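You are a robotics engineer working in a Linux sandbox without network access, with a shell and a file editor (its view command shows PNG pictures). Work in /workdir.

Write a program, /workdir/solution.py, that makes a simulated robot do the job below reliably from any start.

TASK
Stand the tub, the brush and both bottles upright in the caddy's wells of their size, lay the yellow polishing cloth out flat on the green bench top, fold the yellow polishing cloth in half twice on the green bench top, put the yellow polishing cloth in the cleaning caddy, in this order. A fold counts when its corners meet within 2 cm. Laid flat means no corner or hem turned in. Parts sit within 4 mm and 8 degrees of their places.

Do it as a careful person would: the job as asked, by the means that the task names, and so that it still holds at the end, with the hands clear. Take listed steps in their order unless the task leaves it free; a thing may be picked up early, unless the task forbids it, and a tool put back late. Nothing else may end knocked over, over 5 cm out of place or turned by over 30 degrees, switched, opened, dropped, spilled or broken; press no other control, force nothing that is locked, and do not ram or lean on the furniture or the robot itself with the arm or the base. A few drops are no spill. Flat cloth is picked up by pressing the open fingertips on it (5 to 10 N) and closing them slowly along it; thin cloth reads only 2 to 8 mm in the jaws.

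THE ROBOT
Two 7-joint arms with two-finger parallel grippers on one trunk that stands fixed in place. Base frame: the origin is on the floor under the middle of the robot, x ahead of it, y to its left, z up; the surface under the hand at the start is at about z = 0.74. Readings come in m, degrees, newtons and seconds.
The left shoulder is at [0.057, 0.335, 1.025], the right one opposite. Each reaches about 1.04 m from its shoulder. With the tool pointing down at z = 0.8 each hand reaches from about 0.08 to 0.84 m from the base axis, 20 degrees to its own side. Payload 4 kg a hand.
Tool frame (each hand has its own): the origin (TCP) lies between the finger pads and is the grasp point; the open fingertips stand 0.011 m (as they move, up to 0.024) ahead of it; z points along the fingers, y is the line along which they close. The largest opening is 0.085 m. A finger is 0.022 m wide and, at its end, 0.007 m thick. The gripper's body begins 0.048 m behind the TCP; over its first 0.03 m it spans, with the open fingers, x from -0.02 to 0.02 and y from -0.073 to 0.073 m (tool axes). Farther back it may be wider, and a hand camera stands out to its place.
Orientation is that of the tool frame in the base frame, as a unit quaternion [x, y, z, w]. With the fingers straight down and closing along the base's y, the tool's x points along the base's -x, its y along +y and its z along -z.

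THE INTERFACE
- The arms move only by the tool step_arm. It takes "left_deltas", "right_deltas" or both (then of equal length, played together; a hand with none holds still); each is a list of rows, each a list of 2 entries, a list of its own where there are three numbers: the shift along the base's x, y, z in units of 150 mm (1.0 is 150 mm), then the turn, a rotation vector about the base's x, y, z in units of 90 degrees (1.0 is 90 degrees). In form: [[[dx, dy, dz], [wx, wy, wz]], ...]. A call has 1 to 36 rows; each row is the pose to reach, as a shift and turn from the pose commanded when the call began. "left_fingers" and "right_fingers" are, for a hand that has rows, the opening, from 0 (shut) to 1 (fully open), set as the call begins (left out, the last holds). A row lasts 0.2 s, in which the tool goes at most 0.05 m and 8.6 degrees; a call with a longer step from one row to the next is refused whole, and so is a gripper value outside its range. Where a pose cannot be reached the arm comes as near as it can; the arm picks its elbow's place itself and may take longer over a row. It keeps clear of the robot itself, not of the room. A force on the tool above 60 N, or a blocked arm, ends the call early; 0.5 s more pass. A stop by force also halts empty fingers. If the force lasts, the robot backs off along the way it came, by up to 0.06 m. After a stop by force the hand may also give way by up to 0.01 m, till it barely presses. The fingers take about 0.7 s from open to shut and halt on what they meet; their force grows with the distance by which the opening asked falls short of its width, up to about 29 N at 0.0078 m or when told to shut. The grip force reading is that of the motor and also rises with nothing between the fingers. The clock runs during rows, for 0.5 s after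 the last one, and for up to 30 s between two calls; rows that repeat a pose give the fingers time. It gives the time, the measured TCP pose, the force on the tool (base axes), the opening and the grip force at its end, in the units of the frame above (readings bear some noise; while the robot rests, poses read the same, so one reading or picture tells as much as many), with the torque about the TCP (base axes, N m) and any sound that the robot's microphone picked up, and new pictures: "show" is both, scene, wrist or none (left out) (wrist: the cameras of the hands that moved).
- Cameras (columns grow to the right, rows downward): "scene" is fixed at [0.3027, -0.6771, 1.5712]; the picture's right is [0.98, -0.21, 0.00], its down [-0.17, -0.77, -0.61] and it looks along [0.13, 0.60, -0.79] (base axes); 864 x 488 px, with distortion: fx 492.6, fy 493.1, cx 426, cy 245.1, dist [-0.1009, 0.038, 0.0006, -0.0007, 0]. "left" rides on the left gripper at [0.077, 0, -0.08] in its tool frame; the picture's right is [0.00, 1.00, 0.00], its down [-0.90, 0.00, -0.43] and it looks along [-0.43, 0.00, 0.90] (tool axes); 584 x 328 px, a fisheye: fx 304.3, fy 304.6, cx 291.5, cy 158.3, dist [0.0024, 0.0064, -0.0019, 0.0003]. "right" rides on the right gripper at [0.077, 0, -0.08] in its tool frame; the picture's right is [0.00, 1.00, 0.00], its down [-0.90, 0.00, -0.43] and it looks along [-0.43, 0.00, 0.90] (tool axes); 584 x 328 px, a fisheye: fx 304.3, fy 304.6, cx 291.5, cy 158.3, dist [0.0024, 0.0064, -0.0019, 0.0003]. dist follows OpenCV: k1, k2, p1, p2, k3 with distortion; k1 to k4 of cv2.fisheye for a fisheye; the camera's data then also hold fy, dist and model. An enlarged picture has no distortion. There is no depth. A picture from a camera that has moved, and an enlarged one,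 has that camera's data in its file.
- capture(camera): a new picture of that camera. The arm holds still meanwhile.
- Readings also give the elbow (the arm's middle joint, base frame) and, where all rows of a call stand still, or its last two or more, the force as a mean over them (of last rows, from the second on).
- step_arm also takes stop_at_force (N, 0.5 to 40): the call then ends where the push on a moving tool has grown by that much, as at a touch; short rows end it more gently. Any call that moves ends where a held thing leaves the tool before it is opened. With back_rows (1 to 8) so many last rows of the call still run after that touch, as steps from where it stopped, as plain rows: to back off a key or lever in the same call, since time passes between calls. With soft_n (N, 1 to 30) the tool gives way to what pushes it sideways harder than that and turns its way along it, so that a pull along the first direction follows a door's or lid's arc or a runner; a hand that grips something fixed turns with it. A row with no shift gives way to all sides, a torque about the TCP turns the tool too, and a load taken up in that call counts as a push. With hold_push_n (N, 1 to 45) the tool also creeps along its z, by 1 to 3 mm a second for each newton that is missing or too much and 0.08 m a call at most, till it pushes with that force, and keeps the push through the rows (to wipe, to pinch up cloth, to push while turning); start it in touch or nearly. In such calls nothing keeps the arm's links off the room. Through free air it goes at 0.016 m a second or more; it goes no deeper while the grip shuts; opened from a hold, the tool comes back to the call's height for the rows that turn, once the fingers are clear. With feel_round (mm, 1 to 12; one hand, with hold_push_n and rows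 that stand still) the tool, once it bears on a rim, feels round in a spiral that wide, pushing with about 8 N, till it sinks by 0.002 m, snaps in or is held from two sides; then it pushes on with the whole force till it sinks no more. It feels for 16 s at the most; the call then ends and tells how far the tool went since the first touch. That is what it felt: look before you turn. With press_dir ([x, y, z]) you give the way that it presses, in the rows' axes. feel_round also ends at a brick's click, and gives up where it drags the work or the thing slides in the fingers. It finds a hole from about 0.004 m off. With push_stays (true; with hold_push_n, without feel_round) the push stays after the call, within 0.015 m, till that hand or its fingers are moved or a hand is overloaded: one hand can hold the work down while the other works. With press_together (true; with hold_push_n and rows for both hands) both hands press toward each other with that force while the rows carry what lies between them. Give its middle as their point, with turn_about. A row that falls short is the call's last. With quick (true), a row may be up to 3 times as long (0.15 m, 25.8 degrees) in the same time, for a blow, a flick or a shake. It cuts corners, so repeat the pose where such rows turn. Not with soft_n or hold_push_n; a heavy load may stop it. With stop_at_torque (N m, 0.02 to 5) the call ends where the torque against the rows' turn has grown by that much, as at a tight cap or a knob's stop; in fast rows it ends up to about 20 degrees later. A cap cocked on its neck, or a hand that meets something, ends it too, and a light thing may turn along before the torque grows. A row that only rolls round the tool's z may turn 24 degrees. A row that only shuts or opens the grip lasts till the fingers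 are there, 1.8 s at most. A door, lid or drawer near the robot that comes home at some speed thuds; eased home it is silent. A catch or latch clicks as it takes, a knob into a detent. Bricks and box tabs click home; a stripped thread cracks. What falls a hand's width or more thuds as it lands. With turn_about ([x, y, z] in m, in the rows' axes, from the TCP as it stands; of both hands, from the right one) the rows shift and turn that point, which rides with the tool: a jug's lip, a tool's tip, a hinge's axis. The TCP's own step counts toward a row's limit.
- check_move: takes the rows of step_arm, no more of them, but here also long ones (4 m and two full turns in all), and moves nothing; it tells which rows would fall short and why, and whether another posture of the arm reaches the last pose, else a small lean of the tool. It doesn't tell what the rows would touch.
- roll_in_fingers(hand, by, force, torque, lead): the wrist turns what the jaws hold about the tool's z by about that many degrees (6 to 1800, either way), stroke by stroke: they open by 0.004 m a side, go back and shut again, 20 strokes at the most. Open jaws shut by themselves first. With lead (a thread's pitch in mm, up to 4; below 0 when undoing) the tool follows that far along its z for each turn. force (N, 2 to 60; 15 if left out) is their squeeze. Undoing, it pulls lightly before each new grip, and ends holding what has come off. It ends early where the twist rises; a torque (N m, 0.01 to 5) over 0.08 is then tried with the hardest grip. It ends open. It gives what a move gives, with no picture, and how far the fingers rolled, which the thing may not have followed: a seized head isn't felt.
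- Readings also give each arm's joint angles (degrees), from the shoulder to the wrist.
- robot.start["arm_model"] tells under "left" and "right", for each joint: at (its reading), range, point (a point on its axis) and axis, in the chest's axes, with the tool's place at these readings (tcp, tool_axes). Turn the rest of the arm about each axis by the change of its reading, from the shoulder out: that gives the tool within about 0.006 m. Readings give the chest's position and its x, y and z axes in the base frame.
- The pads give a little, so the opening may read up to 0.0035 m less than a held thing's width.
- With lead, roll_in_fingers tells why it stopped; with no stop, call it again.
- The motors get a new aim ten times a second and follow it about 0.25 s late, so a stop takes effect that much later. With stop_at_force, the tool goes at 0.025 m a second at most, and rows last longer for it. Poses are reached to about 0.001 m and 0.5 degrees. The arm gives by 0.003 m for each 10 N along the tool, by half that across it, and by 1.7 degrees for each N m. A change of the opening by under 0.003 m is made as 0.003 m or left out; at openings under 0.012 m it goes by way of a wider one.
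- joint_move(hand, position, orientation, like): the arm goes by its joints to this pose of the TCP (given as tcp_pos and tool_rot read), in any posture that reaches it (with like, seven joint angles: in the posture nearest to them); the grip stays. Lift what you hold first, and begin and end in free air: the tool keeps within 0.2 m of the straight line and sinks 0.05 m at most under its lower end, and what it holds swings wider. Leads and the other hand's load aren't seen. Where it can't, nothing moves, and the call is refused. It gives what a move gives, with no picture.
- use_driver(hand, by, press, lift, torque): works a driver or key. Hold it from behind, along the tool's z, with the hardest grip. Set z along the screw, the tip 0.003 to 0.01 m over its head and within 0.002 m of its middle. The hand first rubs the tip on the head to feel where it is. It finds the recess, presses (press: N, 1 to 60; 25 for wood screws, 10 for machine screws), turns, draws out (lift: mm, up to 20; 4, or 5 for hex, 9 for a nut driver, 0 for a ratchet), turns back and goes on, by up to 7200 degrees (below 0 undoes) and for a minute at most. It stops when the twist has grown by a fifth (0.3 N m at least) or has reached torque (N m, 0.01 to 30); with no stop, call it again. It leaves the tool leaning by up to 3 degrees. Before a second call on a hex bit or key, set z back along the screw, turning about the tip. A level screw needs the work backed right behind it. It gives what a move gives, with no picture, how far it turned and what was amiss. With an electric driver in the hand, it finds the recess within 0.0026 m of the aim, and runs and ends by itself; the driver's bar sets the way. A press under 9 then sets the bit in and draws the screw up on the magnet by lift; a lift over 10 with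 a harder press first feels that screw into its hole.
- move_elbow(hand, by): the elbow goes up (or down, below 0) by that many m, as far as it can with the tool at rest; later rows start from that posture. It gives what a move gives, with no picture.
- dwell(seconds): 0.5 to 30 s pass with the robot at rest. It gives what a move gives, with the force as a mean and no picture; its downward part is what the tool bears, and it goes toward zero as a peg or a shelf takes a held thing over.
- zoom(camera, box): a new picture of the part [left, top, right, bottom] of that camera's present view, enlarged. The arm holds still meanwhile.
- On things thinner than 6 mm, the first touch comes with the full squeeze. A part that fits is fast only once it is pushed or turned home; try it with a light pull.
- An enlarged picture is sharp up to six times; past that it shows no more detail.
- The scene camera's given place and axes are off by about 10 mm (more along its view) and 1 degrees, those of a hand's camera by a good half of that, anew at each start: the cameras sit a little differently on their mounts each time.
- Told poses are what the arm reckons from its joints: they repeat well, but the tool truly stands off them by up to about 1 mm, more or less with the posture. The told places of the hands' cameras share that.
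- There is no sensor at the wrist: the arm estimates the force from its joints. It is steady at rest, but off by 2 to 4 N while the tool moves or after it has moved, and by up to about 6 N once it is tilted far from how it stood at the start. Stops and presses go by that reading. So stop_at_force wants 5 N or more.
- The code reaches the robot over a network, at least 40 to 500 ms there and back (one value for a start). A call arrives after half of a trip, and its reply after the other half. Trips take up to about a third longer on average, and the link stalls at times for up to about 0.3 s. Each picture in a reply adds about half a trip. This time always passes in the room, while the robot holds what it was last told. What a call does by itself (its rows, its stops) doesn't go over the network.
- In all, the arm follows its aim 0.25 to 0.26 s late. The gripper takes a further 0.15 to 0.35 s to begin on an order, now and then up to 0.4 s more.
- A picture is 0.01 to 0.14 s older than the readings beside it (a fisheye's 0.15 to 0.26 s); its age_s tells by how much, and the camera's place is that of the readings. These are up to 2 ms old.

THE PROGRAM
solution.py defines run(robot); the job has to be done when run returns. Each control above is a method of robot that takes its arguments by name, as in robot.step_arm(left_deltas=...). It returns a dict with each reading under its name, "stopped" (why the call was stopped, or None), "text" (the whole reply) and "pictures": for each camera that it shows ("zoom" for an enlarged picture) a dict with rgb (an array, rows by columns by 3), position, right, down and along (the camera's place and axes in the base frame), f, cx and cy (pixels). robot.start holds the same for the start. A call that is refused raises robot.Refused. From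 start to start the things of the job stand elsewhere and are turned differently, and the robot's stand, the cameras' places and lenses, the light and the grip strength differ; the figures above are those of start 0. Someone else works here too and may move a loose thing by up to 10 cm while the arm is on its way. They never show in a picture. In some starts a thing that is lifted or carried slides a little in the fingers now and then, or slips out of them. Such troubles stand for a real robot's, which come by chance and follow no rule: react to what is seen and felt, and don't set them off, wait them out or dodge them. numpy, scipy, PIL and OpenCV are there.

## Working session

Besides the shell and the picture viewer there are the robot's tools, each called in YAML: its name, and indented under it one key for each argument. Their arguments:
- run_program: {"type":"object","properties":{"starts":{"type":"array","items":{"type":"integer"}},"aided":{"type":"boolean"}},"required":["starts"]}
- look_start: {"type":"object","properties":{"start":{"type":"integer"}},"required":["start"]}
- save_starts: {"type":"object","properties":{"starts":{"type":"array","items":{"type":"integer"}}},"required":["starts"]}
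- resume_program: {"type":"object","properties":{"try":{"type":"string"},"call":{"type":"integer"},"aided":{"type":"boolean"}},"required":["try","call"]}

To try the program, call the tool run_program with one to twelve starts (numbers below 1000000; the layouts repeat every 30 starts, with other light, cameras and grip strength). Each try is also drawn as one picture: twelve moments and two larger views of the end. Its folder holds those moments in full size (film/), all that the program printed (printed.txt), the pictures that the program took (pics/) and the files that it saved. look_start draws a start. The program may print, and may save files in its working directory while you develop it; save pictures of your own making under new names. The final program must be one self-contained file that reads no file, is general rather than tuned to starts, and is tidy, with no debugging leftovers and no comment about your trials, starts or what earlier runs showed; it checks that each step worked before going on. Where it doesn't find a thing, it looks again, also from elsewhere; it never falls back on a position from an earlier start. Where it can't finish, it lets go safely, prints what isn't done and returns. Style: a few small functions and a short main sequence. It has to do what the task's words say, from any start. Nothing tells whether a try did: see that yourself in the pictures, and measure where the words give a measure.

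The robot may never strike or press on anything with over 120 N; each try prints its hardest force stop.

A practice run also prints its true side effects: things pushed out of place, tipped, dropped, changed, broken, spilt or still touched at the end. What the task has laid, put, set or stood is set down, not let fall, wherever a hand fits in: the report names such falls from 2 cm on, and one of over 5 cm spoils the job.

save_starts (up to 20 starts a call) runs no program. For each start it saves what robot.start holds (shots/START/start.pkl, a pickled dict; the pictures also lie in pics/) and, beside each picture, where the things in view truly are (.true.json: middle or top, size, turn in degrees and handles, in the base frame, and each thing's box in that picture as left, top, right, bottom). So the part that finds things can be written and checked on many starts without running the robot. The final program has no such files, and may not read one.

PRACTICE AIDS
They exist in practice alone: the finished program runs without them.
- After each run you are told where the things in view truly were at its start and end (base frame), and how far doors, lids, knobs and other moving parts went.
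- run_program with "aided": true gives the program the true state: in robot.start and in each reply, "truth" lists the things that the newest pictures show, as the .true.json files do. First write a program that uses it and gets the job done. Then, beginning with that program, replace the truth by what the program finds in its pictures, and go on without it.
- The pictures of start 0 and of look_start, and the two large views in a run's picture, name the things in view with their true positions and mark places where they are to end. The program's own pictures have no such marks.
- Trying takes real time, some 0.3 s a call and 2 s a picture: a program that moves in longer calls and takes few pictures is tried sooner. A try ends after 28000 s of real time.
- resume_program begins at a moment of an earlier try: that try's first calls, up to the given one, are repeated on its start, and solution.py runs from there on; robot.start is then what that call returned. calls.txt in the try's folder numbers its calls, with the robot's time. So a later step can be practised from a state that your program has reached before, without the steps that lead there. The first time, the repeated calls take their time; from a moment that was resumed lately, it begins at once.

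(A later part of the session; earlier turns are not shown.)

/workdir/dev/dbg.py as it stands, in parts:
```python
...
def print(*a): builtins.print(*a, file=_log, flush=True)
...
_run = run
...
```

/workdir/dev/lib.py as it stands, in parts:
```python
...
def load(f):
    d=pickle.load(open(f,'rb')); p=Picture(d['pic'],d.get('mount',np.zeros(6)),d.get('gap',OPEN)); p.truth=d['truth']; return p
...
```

View /workdir/pics/v.png

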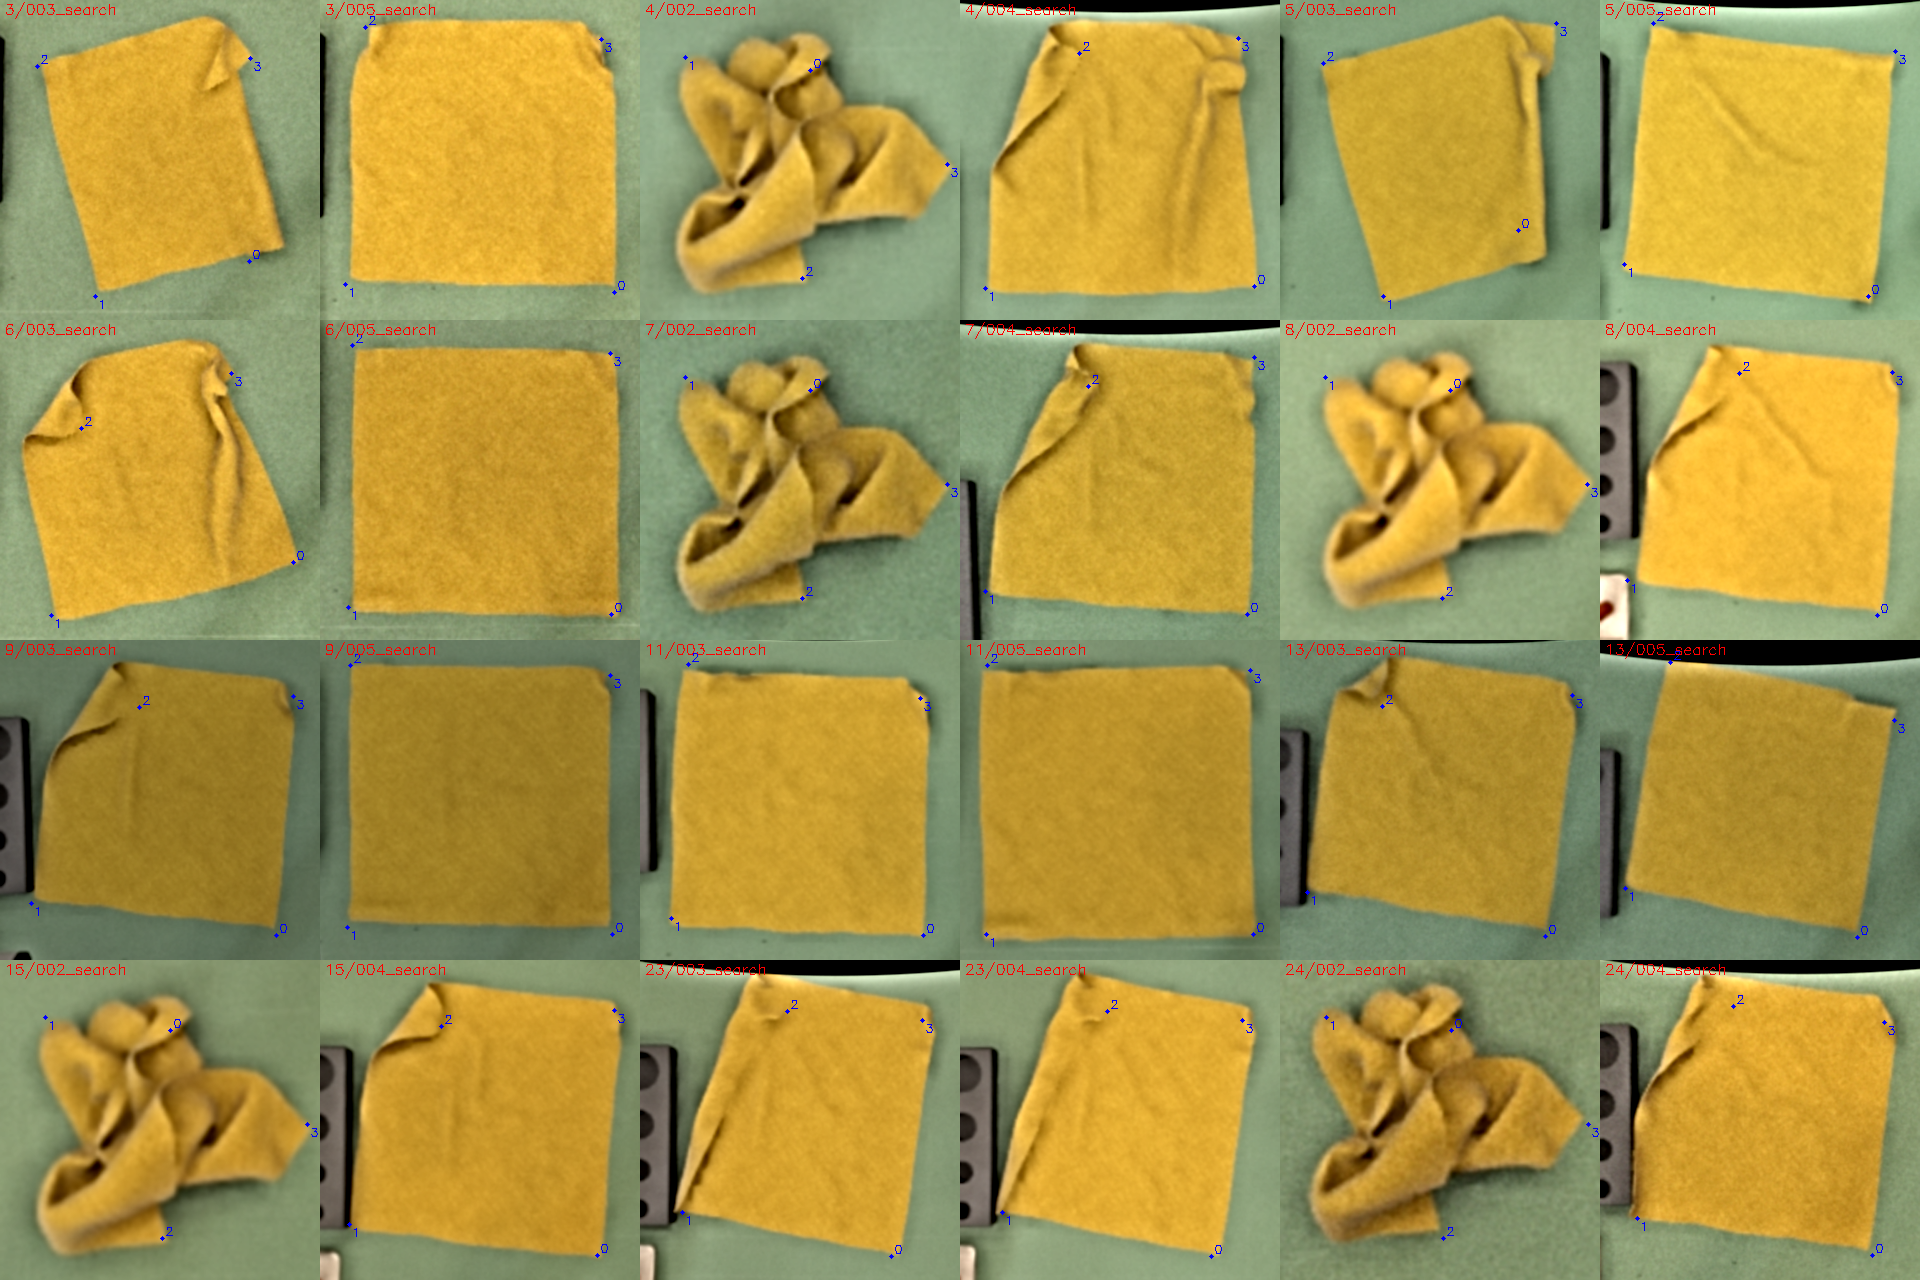

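```bash
cd /workdir; cat dev/lib.py | head -40; python3 - <<'E'
import pickle,glob,cv2,numpy as np
rows=[]
for s in (3,4,6,8,9,11):
    fs=sorted(glob.glob(f'runs/027_start{s}/*_report.pkl')+glob.glob(f'runs/027_start{s}/*_run.pkl'))
    fs=[fs[0],fs[-2],fs[-1]]
    ims=[]
    for f in fs:
        d=pickle.load(open(f,'rb')); im=d['pic']['rgb'][:,:,::-1].copy()
        cv2.putText(im,f.split('start')[-1],(4,14),0,.5,(0,0,255),1); ims.append(im[:260])
    rows.append(np.hstack(ims))
cv2.imwrite('pics/v.png',np.vstack(rows))
E
for s in 15 23 24; do echo == $s; grep -h "pinch\b" runs/027_start$s/log.txt | cut -c1-230 | sed -n '5,6p'; done
```

```text
import pickle,glob,sys,os,builtins
exec(''.join(open(f).read() for f in sorted(glob.glob('/workdir/src/[a-z]_*.py'))))
np.set_printoptions(precision=4,suppress=True,linewidth=200)
def load(f):
    d=pickle.load(open(f,'rb')); p=Picture(d['pic'],d.get('mount',np.zeros(6)),d.get('gap',OPEN)); p.truth=d['truth']; return p
def true(p,name,key='centre'):
    t=[t for t in p.truth or [] if name in t['name'] and key in t]; return np.array(t[0][key]) if t else None
def sheet(ims,c,out='/workdir/pics/v.png'):
    ims=list(ims)
    while len(ims)%c: ims.append(ims[0]*0)
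    cv2.imwrite(out,np.vstack([np.hstack(ims[i:i+c]) for i in range(0,len(ims),c)]))
== 15
#14 103s t=38.2 ['pinch', 'one_pass'] s | l [ 0.3689 -0.2876  0.7735] F[-0.2,-0.1,-1.1] g11.8/23 q[51,75,-51,39,50,79,135] | r [ 0.4384 -0.3997  0.7734] F[-0.2,-2.1,-0.3] g1.9/23 q[-25,38,-20,118,26,28,-11]
#29 260s t=77.2 ['pinch', 'one_pass'] s | l [ 0.6694 -0.1317  0.769 ] F[0.9,0.3,-0.8] g40.3/0 q[27,74,-30,34,25,63,19] | r [ 0.6501 -0.3391  0.7667] F[-0.6,-1.9,0.3] g40.3/0 q[-21,63,-44,72,44,62,27]
== 23
#12 104s t=36.8 ['pinch', 'one_pass'] s | l [ 0.3681 -0.1333  0.775 ] F[-0.4,0.2,0.0] g2.8/43 q[31,62,-53,81,53,63,124] | r [ 0.4388 -0.2474  0.7744] F[0.9,0.2,-0.3] g2.4/43 q[-10,41,-31,116,39,34,-47]
#29 280s t=76.0 ['pinch', 'one_pass'] s | l [0.6923 0.0203 0.7675] F[0.3,0.7,0.0] g39.5/0 q[19,74,-29,33,28,76,36] | r [ 0.6521 -0.1728  0.7662] F[0.4,-0.3,0.1] g40.3/0 q[6,59,-20,67,20,57,10]
== 24
#14 103s t=38.0 ['pinch', 'one_pass'] s | l [ 0.4126 -0.3372  0.7744] F[1.0,-0.1,0.4] g2.8/23 q[54,77,-50,34,57,72,132] | r [ 0.488  -0.4431  0.7743] F[0.1,0.9,1.1] g2.4/23 q[-31,43,-24,106,27,37,-4]
#29 253s t=75.1 ['pinch', 'one_pass'] s | l [ 0.6914 -0.167   0.7687] F[0.2,-0.8,0.9] g39.6/0 q[26,76,-33,34,23,55,27] | r [ 0.6734 -0.3725  0.7652] F[0.7,1.1,2.6] g39.6/0 q[-12,59,-17,66,17,57,52]
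```

View /workdir/pics/v.png

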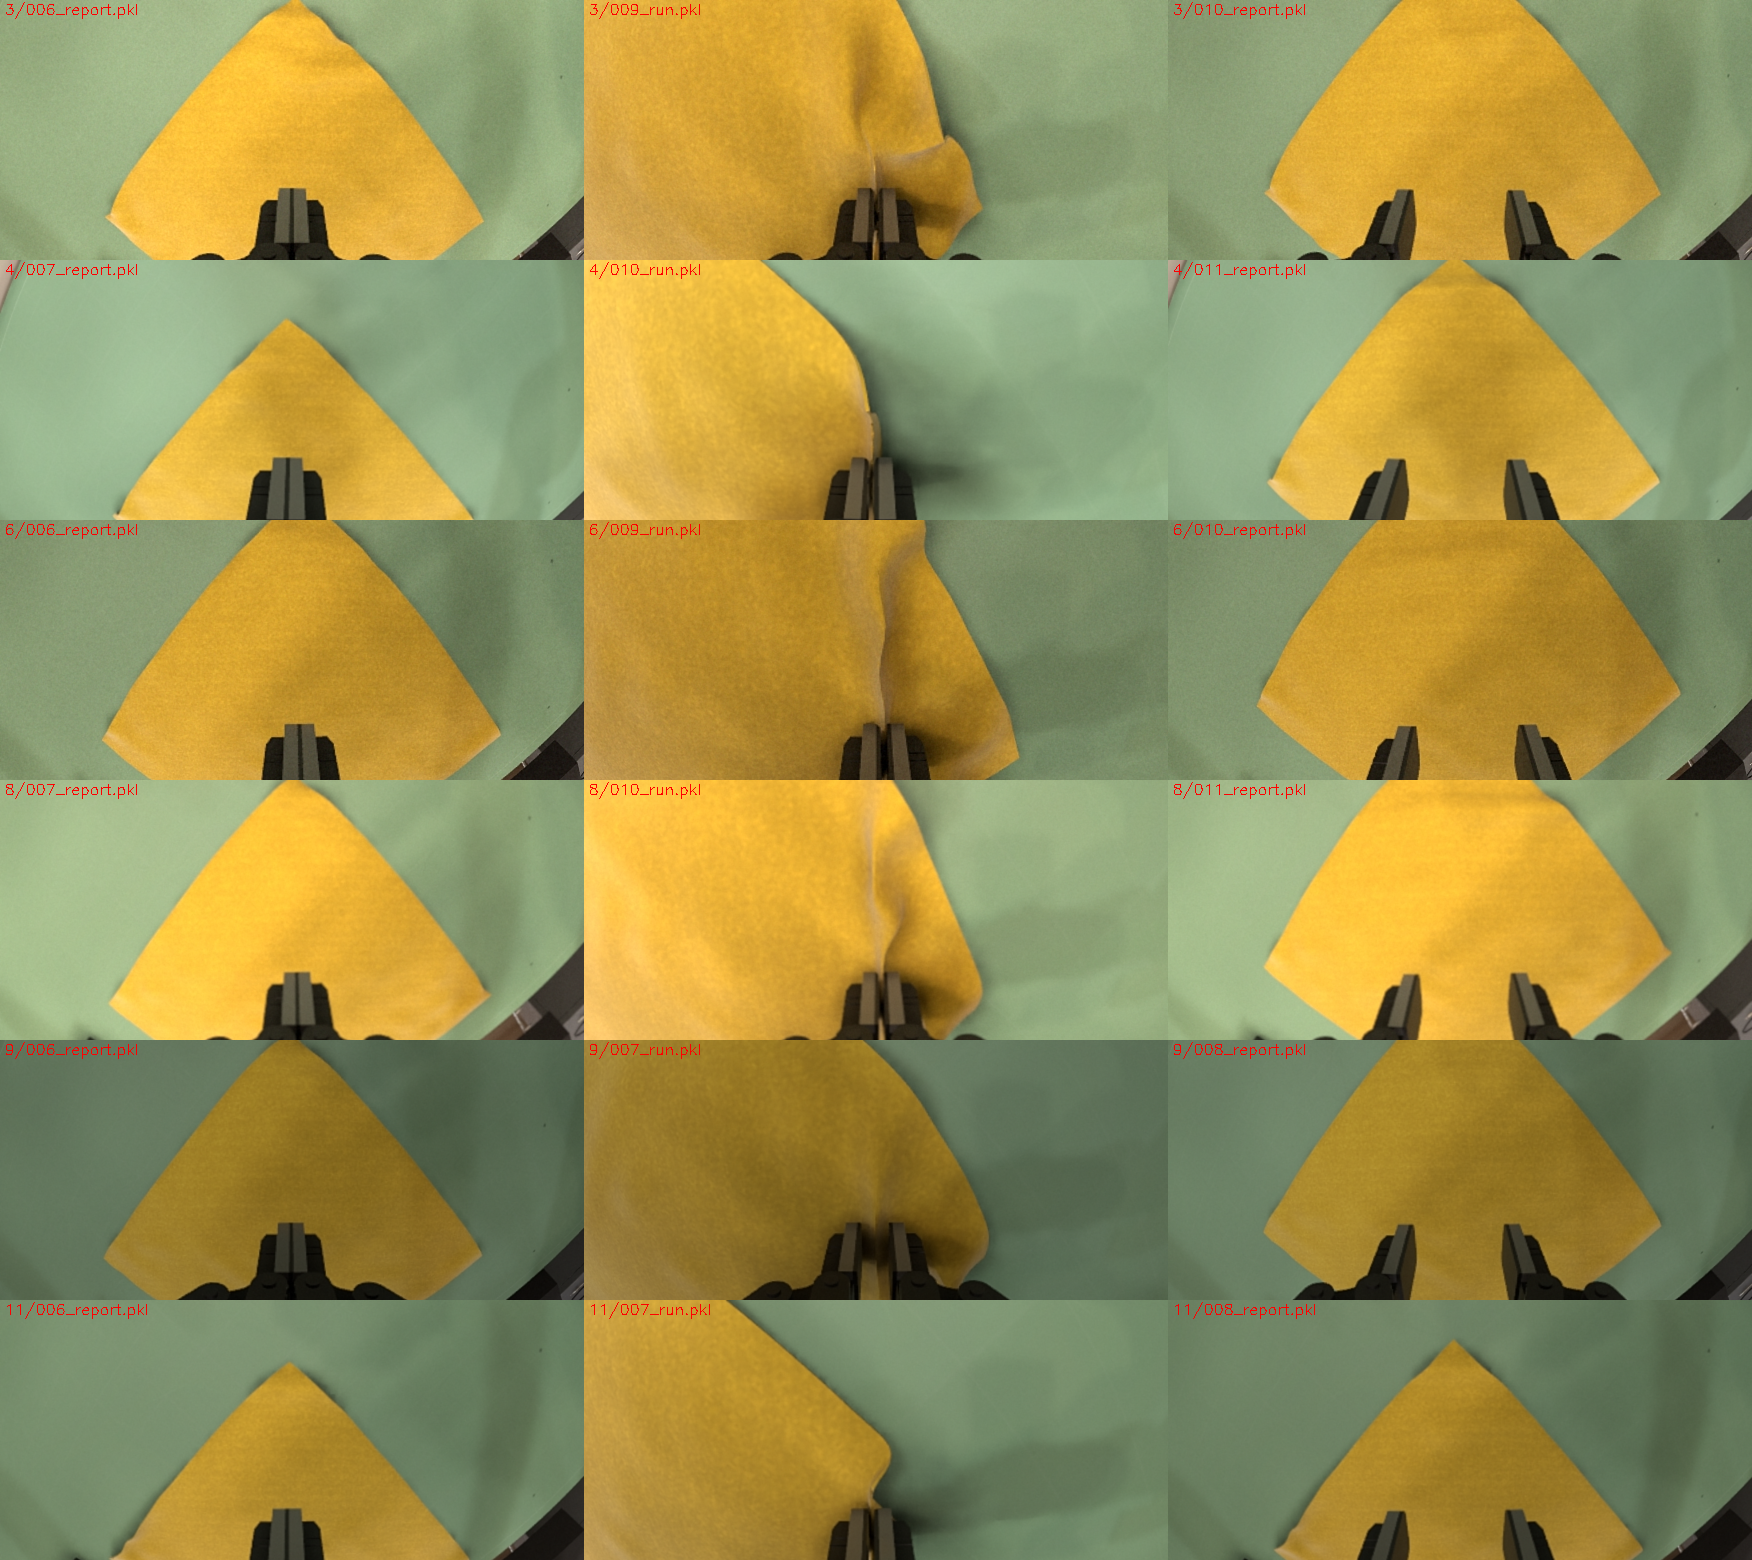

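```bash
cd /workdir; for s in 4 11 23 24; do echo == $s; grep -h -A1 "'stretch'\|'carry', 'one_pass'" runs/027_start$s/log.txt | cut -c1-330 | head -9; done; python3 - <<'E'
import pickle,glob,cv2,numpy as np
ims=[]
for s in (3,4,5,6,7,8,9,11,13,15,23,24):
    f=sorted(glob.glob(f'runs/027_start{s}/*_one_pass.pkl'))[0]
    d=pickle.load(open(f,'rb')); im=d['pic']['rgb'][:,:,::-1].copy()
    cv2.putText(im,f.split('start')[-1],(4,14),0,.5,(0,0,255),1); ims.append(im)
    print(s,[t['own_corners'] for t in d['truth'] if 'own_corners' in t])
cv2.imwrite('pics/v.png',np.vstack([np.hstack(ims[i:i+3]) for i in range(0,12,3)]))
E
ls runs/027_start23 runs/027_start23/film
```

```text
== 4
#15 181s t=44.3 ['carry', 'one_pass'] s | l [ 0.4514 -0.2418  1.1221] F[2.1,0.9,2.7] g2.8/33 q[42,49,-58,34,48,90,146] | r [ 0.5243 -0.3316  1.1235] F[-1.0,2.2,0.5] g3.2/9 q[-16,23,-27,65,10,94,-6]
#16 201s t=47.2 ['stretch', 'one_pass'] s | l [ 0.4263 -0.2087  1.1229] F[4.7,-1.5,0.3] g2.8/32 q[34,43,-62,49,46,85,139] | r [ 0.5502 -0.3628  1.1235] F[-3.1,3.4,0.8] g2.8/33 q[-18,28,-26,59,11,96,-2]
   TEXT ["stopped in row 11 (left hand): the force on the tool changed by as much as was asked; the commanded pose now lies on the row's line, as far along as the tool got"]
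--
#17 215s t=49.4 ['stretch', 'one_pass'] s | l [ 0.4827 -0.1949  1.1229] F[1.6,-3.0,0.2] g2.8/33 q[37,48,-54,34,43,92,114] | r [ 0.491  -0.3808  1.1238] F[0.7,2.4,0.9] g2.8/33 q[-24,18,-25,72,8,91,0]
#18 pic 3 right ['one_pass'] [[0.47, -0.43, 0.869], [0.462, -0.181, 0.816], [0.498, -0.225, 1.103], [0.492, -0.392, 1.083]] 1.129 0.13
--
#33 370s t=87.6 ['carry', 'one_pass'] s | l [ 0.4869 -0.1476  1.1231] F[2.2,-0.6,-0.9] g2.4/33 q[37,44,-40,34,30,96,32] | r [ 0.4896 -0.4275  1.1247] F[-1.8,-0.2,-0.3] g2.4/33 q[-24,18,-17,70,5,92,98]
#34 pic 5 right ['one_pass'] [[0.489, -0.44, 1.1], [0.49, -0.134, 1.099], [0.545, -0.153, 0.821], [0.521, -0.428, 0.82]] 1.115 0.16
== 11
#13 139s t=42.2 ['carry', 'one_pass'] s | l [ 0.4551 -0.0735  1.124 ] F[-0.2,1.1,0.2] g9.2/23 q[30,46,-59,36,41,110,151] | r [ 0.5247 -0.1764  1.1243] F[0.1,1.0,-2.5] g2.9/7 q[-4,30,-45,59,21,98,-29]
#14 151s t=45.3 ['stretch', 'one_pass'] s | l [ 0.4283 -0.0345  1.1241] F[1.3,-2.9,-0.6] g9.2/23 q[20,40,-64,52,37,104,147] | r [ 0.5504 -0.2133  1.1235] F[-3.5,3.3,-1.9] g2.4/23 q[-8,33,-44,55,22,99,-22]
   TEXT ["stopped in row 12 (left hand): the force on the tool changed by as much as was asked; the commanded pose now lies on the row's line, as far along as the tool got"]
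--
#15 159s t=47.4 ['stretch', 'one_pass'] s | l [ 0.4894 -0.0211  1.1237] F[-1.7,-2.7,-0.8] g2.4/23 q[22,44,-55,40,36,108,124] | r [ 0.4902 -0.2294  1.1244] F[-0.7,2.2,-1.4] g2.4/23 q[-14,23,-44,70,16,93,-27]
#16 pic 2 right ['one_pass'] [[0.421, -0.243, 0.83], [0.484, 0.02, 0.807], [0.497, -0.056, 1.067], [0.497, -0.23, 1.099]] 1.118 0.12
--
#31 318s t=85.1 ['carry', 'one_pass'] s | l [0.4893 0.0089 1.1247] F[-0.5,-0.5,-0.7] g2.4/23 q[22,37,-38,46,22,103,41] | r [ 0.4895 -0.2698  1.1245] F[-1.8,0.7,-2.0] g2.4/23 q[-3,17,-16,72,5,91,78]
#32 pic 4 right ['one_pass'] [[0.489, -0.283, 1.099], [0.489, 0.024, 1.101], [0.531, 0.022, 0.816], [0.517, -0.276, 0.828]] 1.115 0.17
== 23
#13 138s t=39.8 ['carry', 'one_pass'] s | l [ 0.4554 -0.0141  1.1243] F[-0.1,-0.2,0.1] g2.8/42 q[17,41,-65,50,38,106,154] | r [ 0.5242 -0.1256  1.1241] F[0.3,-0.7,-1.5] g2.4/43 q[3,33,-44,55,23,99,-36]
#14 160s t=42.5 ['stretch', 'one_pass'] s | l [0.4333 0.0191 1.1242] F[2.9,-1.6,-0.2] g2.8/43 q[9,37,-68,60,34,102,153] | r [ 0.5455 -0.1578  1.1249] F[-1.1,2.6,1.1] g2.4/43 q[-1,35,-46,53,24,100,-32]
   TEXT ["stopped in row 10 (right hand): the force on the tool changed by as much as was asked; the commanded pose now lies on the row's line, as far along as the tool got"]
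--
#15 175s t=44.6 ['stretch', 'one_pass'] s | l [0.4893 0.0295 1.1239] F[-0.6,-5.1,0.2] g2.8/42 q[13,39,-57,50,32,103,126] | r [ 0.4892 -0.1698  1.1239] F[1.7,4.7,0.2] g2.4/43 q[-7,26,-47,66,18,95,-35]
#16 pic 2 right ['one_pass'] [[0.445, -0.189, 0.828], [0.481, 0.075, 0.82], [0.521, 0.007, 1.08], [0.495, -0.17, 1.099]] 1.125 0.13
--
#33 369s t=87.5 ['carry', 'one_pass'] s | l [0.5107 0.0159 1.1231] F[0.1,1.1,0.2] g2.4/43 q[23,39,-34,42,20,104,26] | r [ 0.4714 -0.1749  1.123 ] F[0.6,1.1,0.3] g2.8/7 q[4,19,-25,71,8,92,10]
#34 378s t=89.0 ['stretch', 'one_pass'] s | l [0.5105 0.0196 1.1226] F[-0.2,-3.1,0.5] g2.4/43 q[22,38,-34,43,20,103,26] | r [ 0.4699 -0.1797  1.1235] F[-0.4,3.1,0.8] g2.8/7 q[3,18,-25,72,8,91,11]
== 24
#15 124s t=40.6 ['carry', 'one_pass'] s | l [ 0.4507 -0.2317  1.1227] F[0.5,-0.8,0.8] g2.8/23 q[41,48,-58,33,47,91,142] | r [ 0.525  -0.3406  1.1242] F[-0.9,0.7,0.4] g2.4/23 q[-21,24,-34,65,14,94,-4]
#16 139s t=43.8 ['stretch', 'one_pass'] s | l [ 0.4216 -0.1898  1.1227] F[4.0,-3.8,0.8] g2.8/23 q[31,42,-63,52,45,84,135] | r [ 0.553  -0.3811  1.1245] F[-1.6,4.3,1.3] g2.4/23 q[-23,30,-34,57,16,98,1]
   TEXT ["stopped in row 13 (left hand): the force on the tool changed by as much as was asked; the commanded pose now lies on the row's line, as far along as the tool got"]
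--
#17 149s t=45.8 ['stretch', 'one_pass'] s | l [ 0.4847 -0.1777  1.1234] F[0.1,-4.5,1.0] g2.8/23 q[36,48,-55,33,43,95,116] | r [ 0.4907 -0.3981  1.1234] F[0.8,3.9,1.5] g2.4/23 q[-31,20,-34,72,11,91,-1]
#18 pic 3 right ['one_pass'] [[0.419, -0.403, 0.831], [0.454, -0.153, 0.822], [0.511, -0.212, 1.106], [0.495, -0.398, 1.099]] 1.113 0.14
--
#33 305s t=81.8 ['carry', 'one_pass'] s | l [ 0.4965 -0.1876  1.1221] F[0.7,-2.7,1.7] g3.2/23 q[42,43,-27,34,21,87,10] | r [ 0.4794 -0.388   1.1246] F[0.9,2.3,0.0] g2.8/23 q[-23,16,-22,74,6,90,61]
#34 317s t=83.4 ['stretch', 'one_pass'] s | l [ 0.4955 -0.18    1.124 ] F[0.4,-4.2,0.1] g3.2/23 q[39,42,-31,38,23,86,10] | r [ 0.4786 -0.3942  1.1247] F[0.3,4.8,-0.1] g2.8/23 q[-24,16,-22,74,6,91,62]
3 [[[0.451, -0.252, 0.831], [0.452, -0.074, 0.812], [0.48, -0.124, 1.076], [0.507, -0.297, 1.071]]]
4 [[[0.47, -0.43, 0.869], [0.462, -0.181, 0.816], [0.498, -0.225, 1.103], [0.492, -0.392, 1.083]]]
5 [[[0.468, -0.293, 0.859], [0.458, -0.066, 0.815], [0.469, -0.124, 1.076], [0.507, -0.276, 1.068]]]
6 [[[0.404, -0.271, 0.851], [0.458, -0.051, 0.812], [0.481, -0.115, 1.082], [0.491, -0.265, 1.085]]]
7 [[[0.44, -0.312, 0.848], [0.432, -0.056, 0.825], [0.51, -0.107, 1.063], [0.496, -0.276, 1.088]]]
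8 [[[0.463, -0.299, 0.836], [0.479, -0.054, 0.824], [0.558, -0.109, 1.084], [0.54, -0.288, 1.1]]]
9 [[[0.421, -0.308, 0.834], [0.418, -0.117, 0.822], [0.514, -0.111, 1.075], [0.494, -0.297, 1.1]]]
11 [[[0.421, -0.243, 0.83], [0.484, 0.02, 0.807], [0.497, -0.056, 1.067], [0.497, -0.23, 1.099]]]
13 [[[0.423, -0.309, 0.835], [0.448, -0.056, 0.82], [0.516, -0.103, 1.063], [0.497, -0.297, 1.099]]]
15 [[[0.446, -0.331, 0.81], [0.416, -0.136, 0.824], [0.514, -0.15, 1.077], [0.494, -0.342, 1.099]]]
23 [[[0.445, -0.189, 0.828], [0.481, 0.075, 0.82], [0.521, 0.007, 1.08], [0.495, -0.17, 1.099]]]
24 [[[0.419, -0.403, 0.831], [0.454, -0.153, 0.822], [0.511, -0.212, 1.106], [0.495, -0.398, 1.099]]]
runs/027_start23:
001_search.pkl
002_one_pass.pkl
003_search.pkl
004_search.pkl
005_one_pass.pkl
006_search.pkl
calls.txt
film
film.png
log.txt
pics
printed.txt
solution.py

runs/027_start23/film:
00_0s.png
01_16s.png
02_22s.png
03_36s.png
04_50s.png
05_55s.png
06_69s.png
07_76s.png
08_89s.png
09_103s.png
10_109s.png
11_115s.png
```

```bash
cd /workdir; python3 - <<'E'
import pickle,glob,cv2,numpy as np
from PIL import Image
print(Image.open('runs/027_start23/film/04_50s.png').size)
ims=[]
for s in (4,11,23,24,9,15):
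    fs=sorted(glob.glob(f'runs/027_start{s}/film/*.png'))
    f=min(fs,key=lambda f:abs(int(f.split('_')[-1][:-5])-48))
    im=cv2.imread(f); h,w=im.shape[:2]; cv2.putText(im,f.split('start')[-1],(4,34),0,.6,(0,0,255),2); ims.append(cv2.resize(im,(640,int(640*h/w))))
for s in (4,11,23,24,9,15):
    f=sorted(glob.glob(f'runs/027_start{s}/*_one_pass.pkl'))[0]
    d=pickle.load(open(f,'rb')); im=d['pic']['rgb'][:,:,::-1].copy(); ims.append(cv2.resize(im,ims[0].shape[1::-1]))
cv2.imwrite('pics/v.png',np.vstack([np.hstack(ims[i:i+3]) for i in range(0,12,3)]))
E
```

```text
(640, 400)
```

View /workdir/pics/v.png

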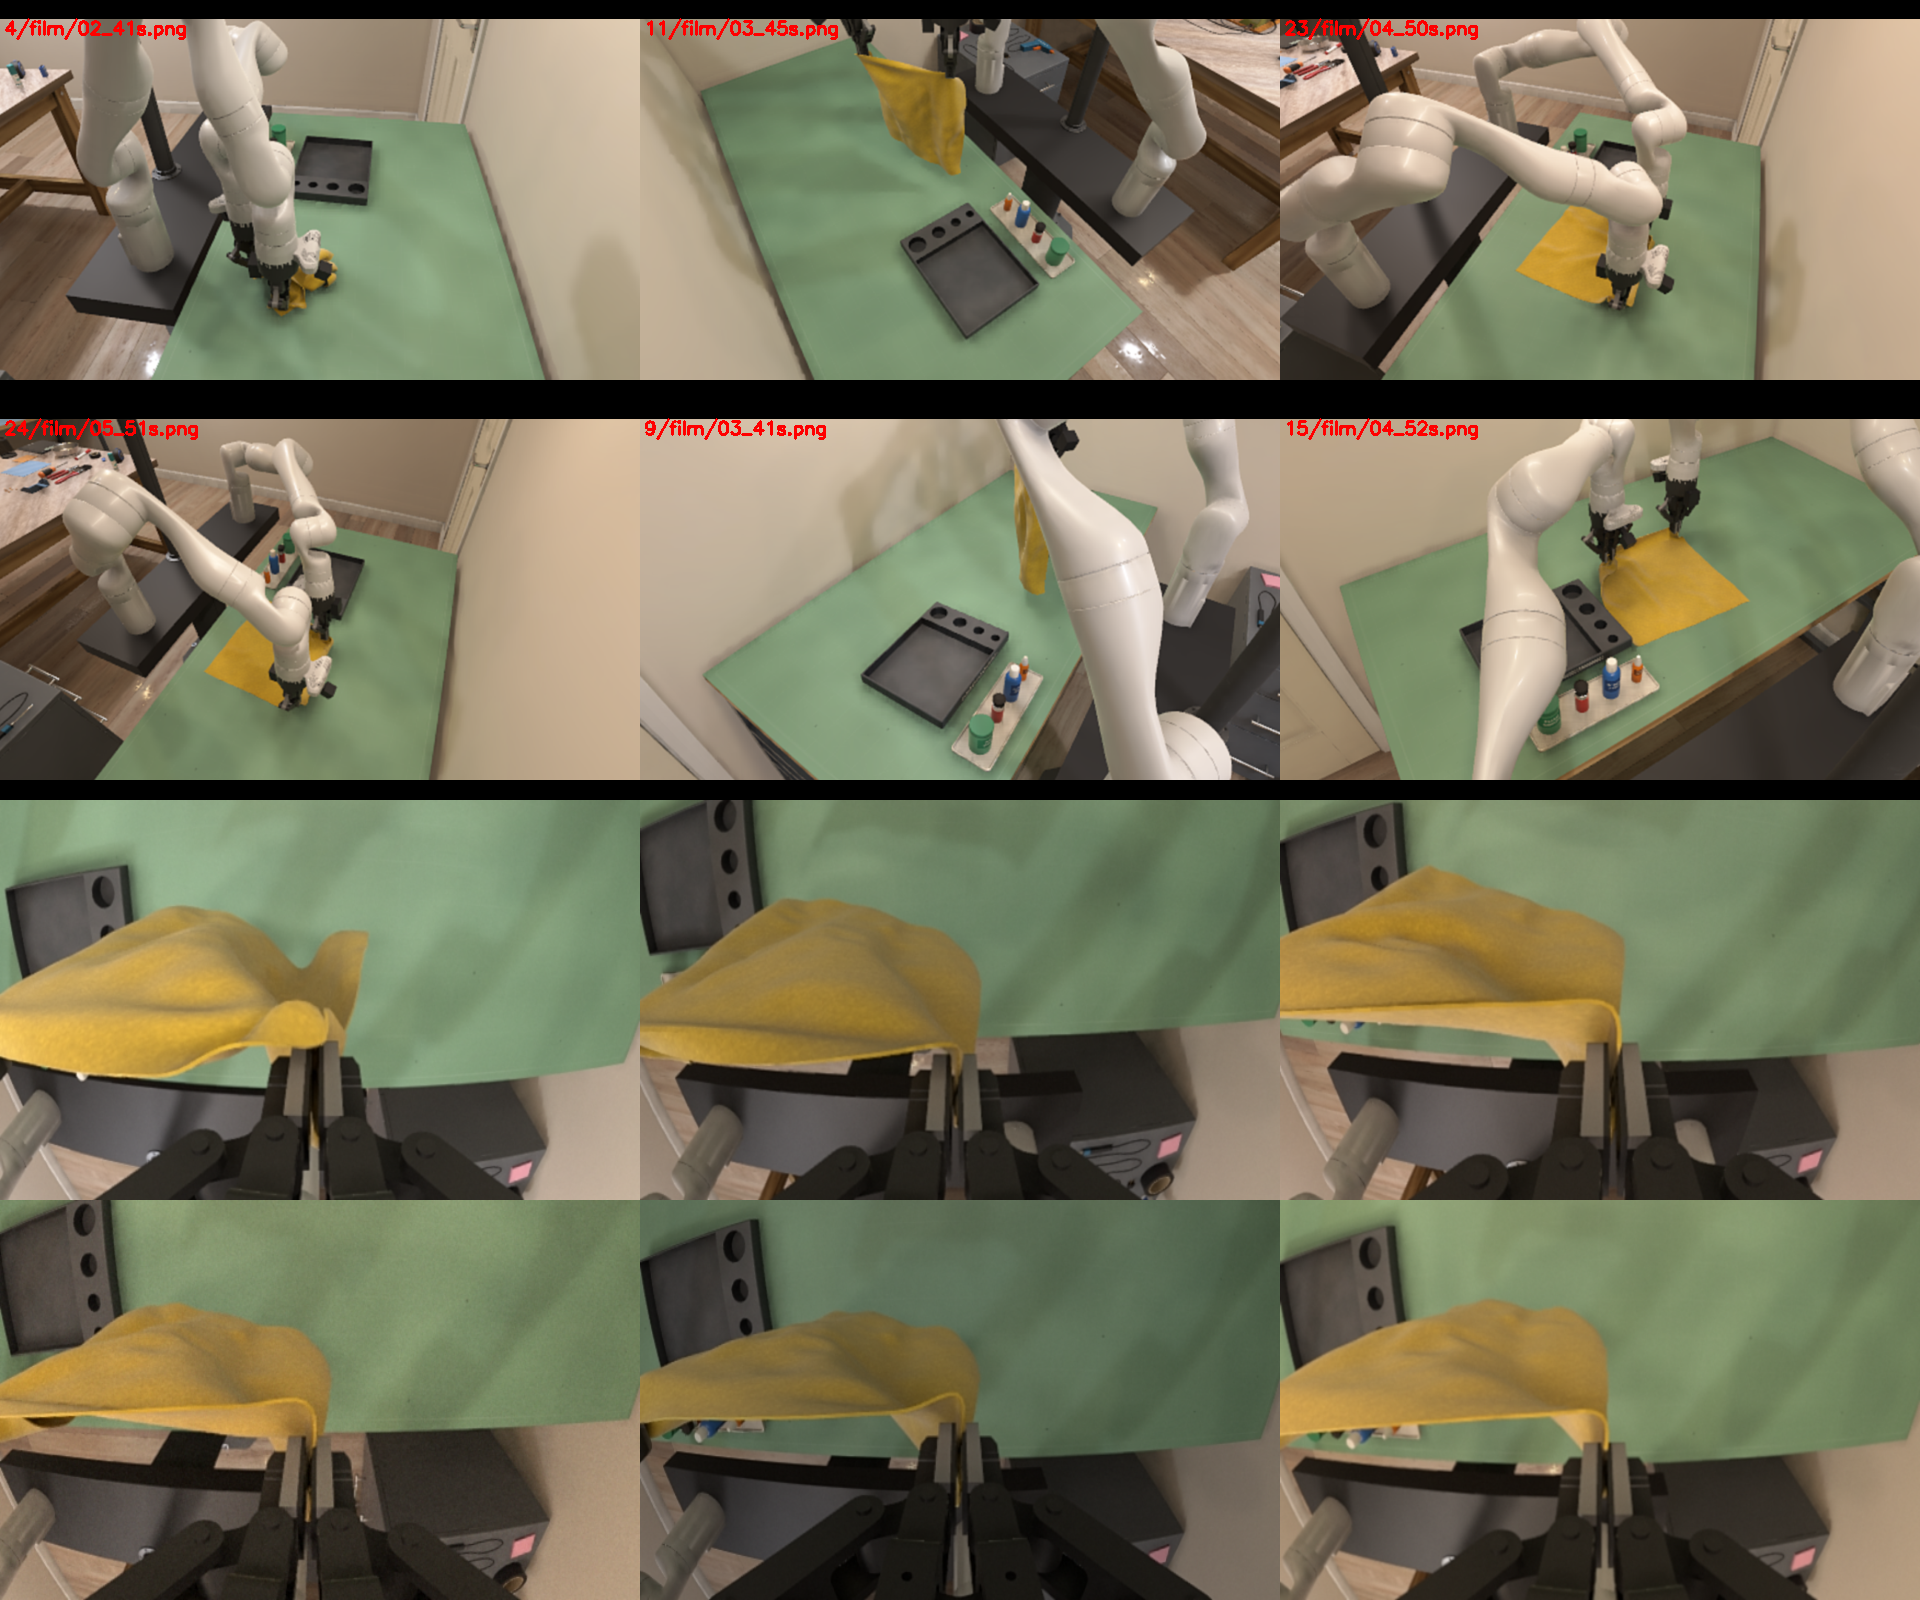

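```bash
cd /workdir; grep -h "TEXT" runs/*/log.txt | sed 's/[0-9.]\+/N/g' | cut -c1-200 | sort | uniq -c | sort -rn | head -24; echo; grep -l "slip\|left the\|lost\|no longer h" runs/*/log.txt | tr '\n' ' '
```

```text
    101    TEXT ["stopped in row N (left hand): the force on the tool changed by as much as was asked; the commanded pose now lies on the row's line, as far along as the tool got"]
     57    TEXT ['stops so far: N, the hardest at N N']
     36    TEXT ["stopped in row N (right hand): the force on the tool changed by as much as was asked; the commanded pose now lies on the row's line, as far along as the tool got"]
     31    TEXT ['stops so far: N']
     14    TEXT ['stopped in row N (left hand): the held thing left the tool; the commanded pose is now the measured one']
     14    TEXT ['left hand out of reach, approached as far as the arm can: row N (row N: joint N at its end (N is at the shoulder); short by N m and N degrees)']
     11    TEXT ['left hand out of reach, approached as far as the arm can: row N (row N: the arm would meet the other arm; short by N m and N degrees)']
      7    TEXT ['stopped in row N (right hand): the held thing left the tool; the commanded pose is now the measured one']
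      4    TEXT ['stops so far: N, the hardest at N N', 'stopped in row N (right hand): the force on the tool passed its limit at N N (the readings are from after the stop) (hand on the other arm); the comman
      3    TEXT ['stops so far: N, the hardest at N N', 'stopped in row N (left hand): the arm was blocked (hand on the other arm); the commanded pose is now the measured one']
      3    TEXT ['left hand out of reach, approached as far as the arm can: row N (row N: joint N, N at its end (N is at the shoulder); short by N m and N degrees)']
      2    TEXT ['the left tool went since the first touch: [-N, N, N]']
      2    TEXT ['stops so far: N, the hardest at N N', 'stopped in row N (left hand): the held thing left the tool; the commanded pose is now the measured one']
      1    TEXT ['the left tool went since the first touch: [N, N, -N]']
      1    TEXT ['the left tool went since the first touch: [N, -N, -N]']
      1    TEXT ['stops so far: N, the hardest at N N', 'stopped in row N (right hand): the held thing left the tool; the commanded pose is now the measured one']
      1    TEXT ['stops so far: N', 'stopped in row N (left hand): the arm was blocked (hand on the other arm); the commanded pose is now the measured one']
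      1    TEXT ['right hand out of reach, approached as far as the arm can: row N (row N: the arm would meet the other arm; short by N m and N degrees)', 'stops so far: N, the hardest at N N']
      1    TEXT ['left hand out of reach, approached as far as the arm can: row N (row N: the arm would meet the other arm; short by N m and N degrees)', 'stops so far: N, the hardest at N N', 'stopped in row
      1    TEXT ['left hand out of reach, approached as far as the arm can: row N (row N: the arm would meet the other arm; short by N m and N degrees)', 'right hand out of reach, approached as far as the arm
      1    TEXT ['heard: thud']
      1    TEXT ["right hand out of reach, approached as far as the arm can: row N (row N: the arm would meet the robot's body; short by N m and N degrees)"]

runs/009_start3/log.txt runs/009_start9/log.txt runs/011_start24/log.txt runs/011_start4/log.txt runs/011_start7/log.txt runs/011_start8/log.txt runs/012_start3/log.txt runs/013_start7/log.txt runs/014_start13/log.txt runs/014_start24/log.txt runs/014_start4/log.txt runs/014_start7/log.txt runs/014_start9/log.txt runs/015_start3/log.txt runs/016_start15/log.txt runs/016_start23/log.txt runs/016_start3/log.txt runs/016_start7/log.txt runs/017_start4/log.txt runs/018_start5/log.txt 
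```

```bash
cd /workdir; for f in $(grep -l "left the tool" runs/*/log.txt); do echo "== $f"; grep -B1 "left the tool" $f | grep -v "^--" | sed 's/q\[[^]]*\]//g; s/; the commanded.*//' | cut -c1-170 | paste - - | sed 's/TEXT.*stopped in//' ; done 2>/dev/null | cut -c1-230; echo; grep -h -B1 "thud" runs/*/log.txt | cut -c1-200; grep -l thud runs/*/log.txt; ls runs | cut -d_ -f1 | uniq -c | tr '\n' ' '
```

```text
== runs/009_start3/log.txt
      r: [0.5387, -0.3264, 1.0964] cmd [ 0.54  -0.326  1.1   90.    15.     0.   ] F[0.4, 0.7, 1.1] gap 0.0008 gf 26.9 q [-23, 14, -30, 85, 9, 68, 82]	    row 7 (right hand): the held thing left the tool
[ 156.9s t=55.6] lay stop=stopped in row 7 (right hand): the held thing left the tool	
== runs/009_start9/log.txt
      r: [0.5482, -0.3224, 0.7662] cmd [ 0.5482 -0.3224  0.7662 86.5973  0.8882 -0.1074] F[-0.2, 1.1, 6.2] gap 0.0022 gf 15.7 q [-8, 45, -13, 98, 16, 37, 72]	    row 3 (left hand): the held thing left the tool
[ 145.1s t=56.0] lift stop=stopped in row 3 (left hand): the held thing left the tool	
== runs/011_start24/log.txt
      r: [0.5226, -0.505, 0.7652] a [29.  0.  1.] F[-0.6, 4.8, 8.4] gap 0.0024 gf 22.7 q [-25, 46, -7, 96, 7, 39, 44]	    row 3 (left hand): the held thing left the tool
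[ 168.2s t=53.4] lay stop=stopped in row 3 (left hand): the held thing left the tool	
== runs/011_start4/log.txt
      r: [0.3759, -0.2268, 0.7645] a [-90.  -0.  -0.] F[-0.3, 0.5, 1.6] gap 0.0451 gf 0.1 q [3, 36, -20, 127, 34, 22, -141]	    row 1 (left hand): the held thing left the tool
[ 340.3s t=121.6] shut stop=stopped in row 1 (left hand): the held thing left the tool	
== runs/011_start7/log.txt
      r: [0.5393, -0.3808, 0.7652] a [-11.   0.   0.] F[1.0, 6.0, 7.1] gap 0.0024 gf 33.1 q [-7, 44, -1, 99, 0, 36, -5]	    row 3 (left hand): the held thing left the tool
[ 189.4s t=56.2] lay stop=stopped in row 3 (left hand): the held thing left the tool	
== runs/011_start8/log.txt
      r: [0.6129, -0.3699, 0.7656] a [-5.  0.  0.] F[1.6, 4.8, 6.3] gap 0.0024 gf 38.7 q [-12, 52, -13, 83, 14, 47, -11]	    row 3 (left hand): the held thing left the tool
[ 134.3s t=49.3] lay stop=stopped in row 3 (left hand): the held thing left the tool	
== runs/012_start3/log.txt
      r: [0.5847, -0.1889, 0.7629] a [-90.   0. -15.] F[-0.5, 2.5, 9.5] gap 0.054 gf 0.7 q [15, 55, -15, 79, 31, 58, -133]	    row 1 (left hand): the held thing left the tool
[ 172.1s t=124.2]  stop=stopped in row 1 (left hand): the held thing left the tool	      r: [0.5693, -0.1833, 0.7601] a [-90.   1.   0.] F[0.8, 0.1, 15.5] gap 0.0559 gf 4.2 q [4, 51, -20, 88, 22, 44, -124]
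    row 1 (right hand): the held thing left the tool
      r: [0.5576, -0.1842, 0.762] a [-90.   0.   0.] F[0.3, 0.5, 9.0] gap 0.0536 gf 0.9 q [6, 49, -16, 91, 18, 42, -120]	    row 1 (left hand): the held thing left the tool
[ 495.5s t=190.0]  stop=stopped in row 1 (left hand): the held thing left the tool	
== runs/013_start7/log.txt
[ 332 t=121.7] shut   l: [ 0.4881 -0.059   0.7423] [92. -0.  0.] F[-1.0, -0.2, 6.6] gap 0.0031 gf 4.6  r: [ 0.5075 -0.1823  0.742 ] [ 3. -0.  4.] F[-1.0, 1.3, 8.1] gap 0.	    row 1 (right hand): the held thing left the tool
[ 339 t=122.9] held stopped in row 1 (right hand): the held thing left the tool	
== runs/014_start13/log.txt
RESULT heap 0.0007 0.0028	    row 10 (left hand): the held thing left the tool
[ 143 t=86.9] lift stopped in row 10 (left hand): the held thing left the tool	
== runs/014_start24/log.txt
[ 534 t=196.5] step   l: [ 0.3619 -0.1784  0.7423] [88.  0. -0.] F[-0.9, 1.4, 12.0] gap 0.0164 gf 1.2  r: [ 0.3555 -0.2992  0.744 ] [-93.   1.   0.] F[-0.8, -0.8, 13.1] g	    row 3 (left hand): the held thing left the tool
[ 544 t=198.3] step stopped in row 3 (left hand): the held thing left the tool	
== runs/014_start4/log.txt
[ 412 t=181.9] lift stopped in row 3 (right hand): the force on the tool passed its limit at 72 N (the readings are from after the stop) (hand on the other arm)	    row 14 (left hand): the held thing left the tool
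[ 431 t=185.9] lay stopped in row 14 (left hand): the held thing left the tool	
== runs/014_start7/log.txt
RESULT heap 0.0007 0.0	    row 14 (left hand): the held thing left the tool
[ 130 t=88.0] lift stopped in row 14 (left hand): the held thing left the tool	[ 504 t=196.8] lift stopped in row 3 (left hand): the force on the tool passed its limit at 68 N (the readings are from after the stop) (hand on the ot
    row 10 (right hand): the held thing left the tool
[ 571 t=214.4] sweep   l: [ 0.545  -0.156   0.7382] [-37.   3.  -0.] F[2.7, -0.3, -4.7] gap 0.0437 gf 2.9  r: [ 0.6206 -0.2503  0.7586] [149.  -1.   2.] F[1.9, 0.7, 21.8]	    row 3 (left hand): the held thing left the tool
[ 575 t=216.4] up stopped in row 3 (left hand): the held thing left the tool	
== runs/014_start9/log.txt
RESULT span 0.25632891262475954	    row 16 (left hand): the held thing left the tool
[ 178 t=94.6] lay stopped in row 16 (left hand): the held thing left the tool	
== runs/015_start3/log.txt
[ 428 t=127.9] held   l: [ 0.4657 -0.0338  0.749 ] [-89.   0.   0.] F[0.5, 1.2, 0.3] gap 0.0016 gf 8.1  r: [ 0.4733 -0.3164  0.7511] [-89.   0.   0.] F[0.7, -1.0, -0.4] g	    row 22 (left hand): the held thing left the tool
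[ 451 t=133.1] lift stopped in row 22 (left hand): the held thing left the tool	
== runs/016_start15/log.txt
[ 478 t=161.2] step   l: [ 0.4662 -0.1558  0.7419] [67. -0.  0.] F[1.1, 1.8, 7.3] gap 0.0255 gf 2.7   r: [ 0.424  -0.2512  0.742 ] [-113.   -0.    0.] F[-3.5, -1.6, 9.2] 	    row 1 (right hand): the held thing left the tool
[ 483 t=162.4] step stopped in row 1 (right hand): the held thing left the tool	
== runs/016_start23/log.txt
[ 418 t=152.6] step   l: [0.4645 0.0106 0.7419] [70. -0. -0.] F[0.5, -0.5, 8.5] gap 0.022 gf 1.4   r: [ 0.4232 -0.1045  0.7419] [-110.   -1.    0.] F[2.0, 1.4, 7.6] gap 0	    row 1 (left hand): the held thing left the tool
[ 422 t=153.7] step stopped in row 1 (left hand): the held thing left the tool	
== runs/016_start3/log.txt
RESULT held2 6.0/7 5.3/4 [34, 32, -27, -30]	    row 23 (right hand): the held thing left the tool
[ 603 t=184.2] lift stopped in row 23 (right hand): the held thing left the tool	
== runs/016_start7/log.txt
[ 433 t=157.7] step   l: [ 0.4502 -0.0892  0.742 ] [69. -0. -0.] F[1.9, 0.2, 9.0] gap 0.0257 gf 2.0   r: [ 0.4079 -0.2019  0.7421] [-110.   -0.    0.] F[-0.6, 1.4, 9.2] g	    row 1 (right hand): the held thing left the tool
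[ 440 t=158.9] step stopped in row 1 (right hand): the held thing left the tool	
== runs/017_start4/log.txt
RESULT held3 10.9/26 4.6/16 [2, 3, 2, -7]	    row 5 (right hand): the held thing left the tool
[ 102 t=207.0] carry stopped in row 5 (right hand): the held thing left the tool	
== runs/018_start5/log.txt
RESULT held3 4.0/1 10.8/43 [3, 3, 2, 1]	    row 11 (left hand): the held thing left the tool
[  88 t=206.0] carry stopped in row 11 (left hand): the held thing left the tool	

#84 300s t=198.8 ['insert_item'] s | l [ 0.4389 -0.0372  0.9149] F[0.3,1.0,0.5] g32.3/32 q[17,46,-51,79,36,72,-26]
   TEXT ['heard: thud']
runs/025_start34/log.txt
      1 003       1 004       3 005       6 006       1 007       6 008       6 009       1 010      12 011       1 012      12 013      12 014      12 015      12 016       1 017       1 018       1 019       1 020       1 021       1 022       8 023       2 024      12 025       2 026      12 027 
```

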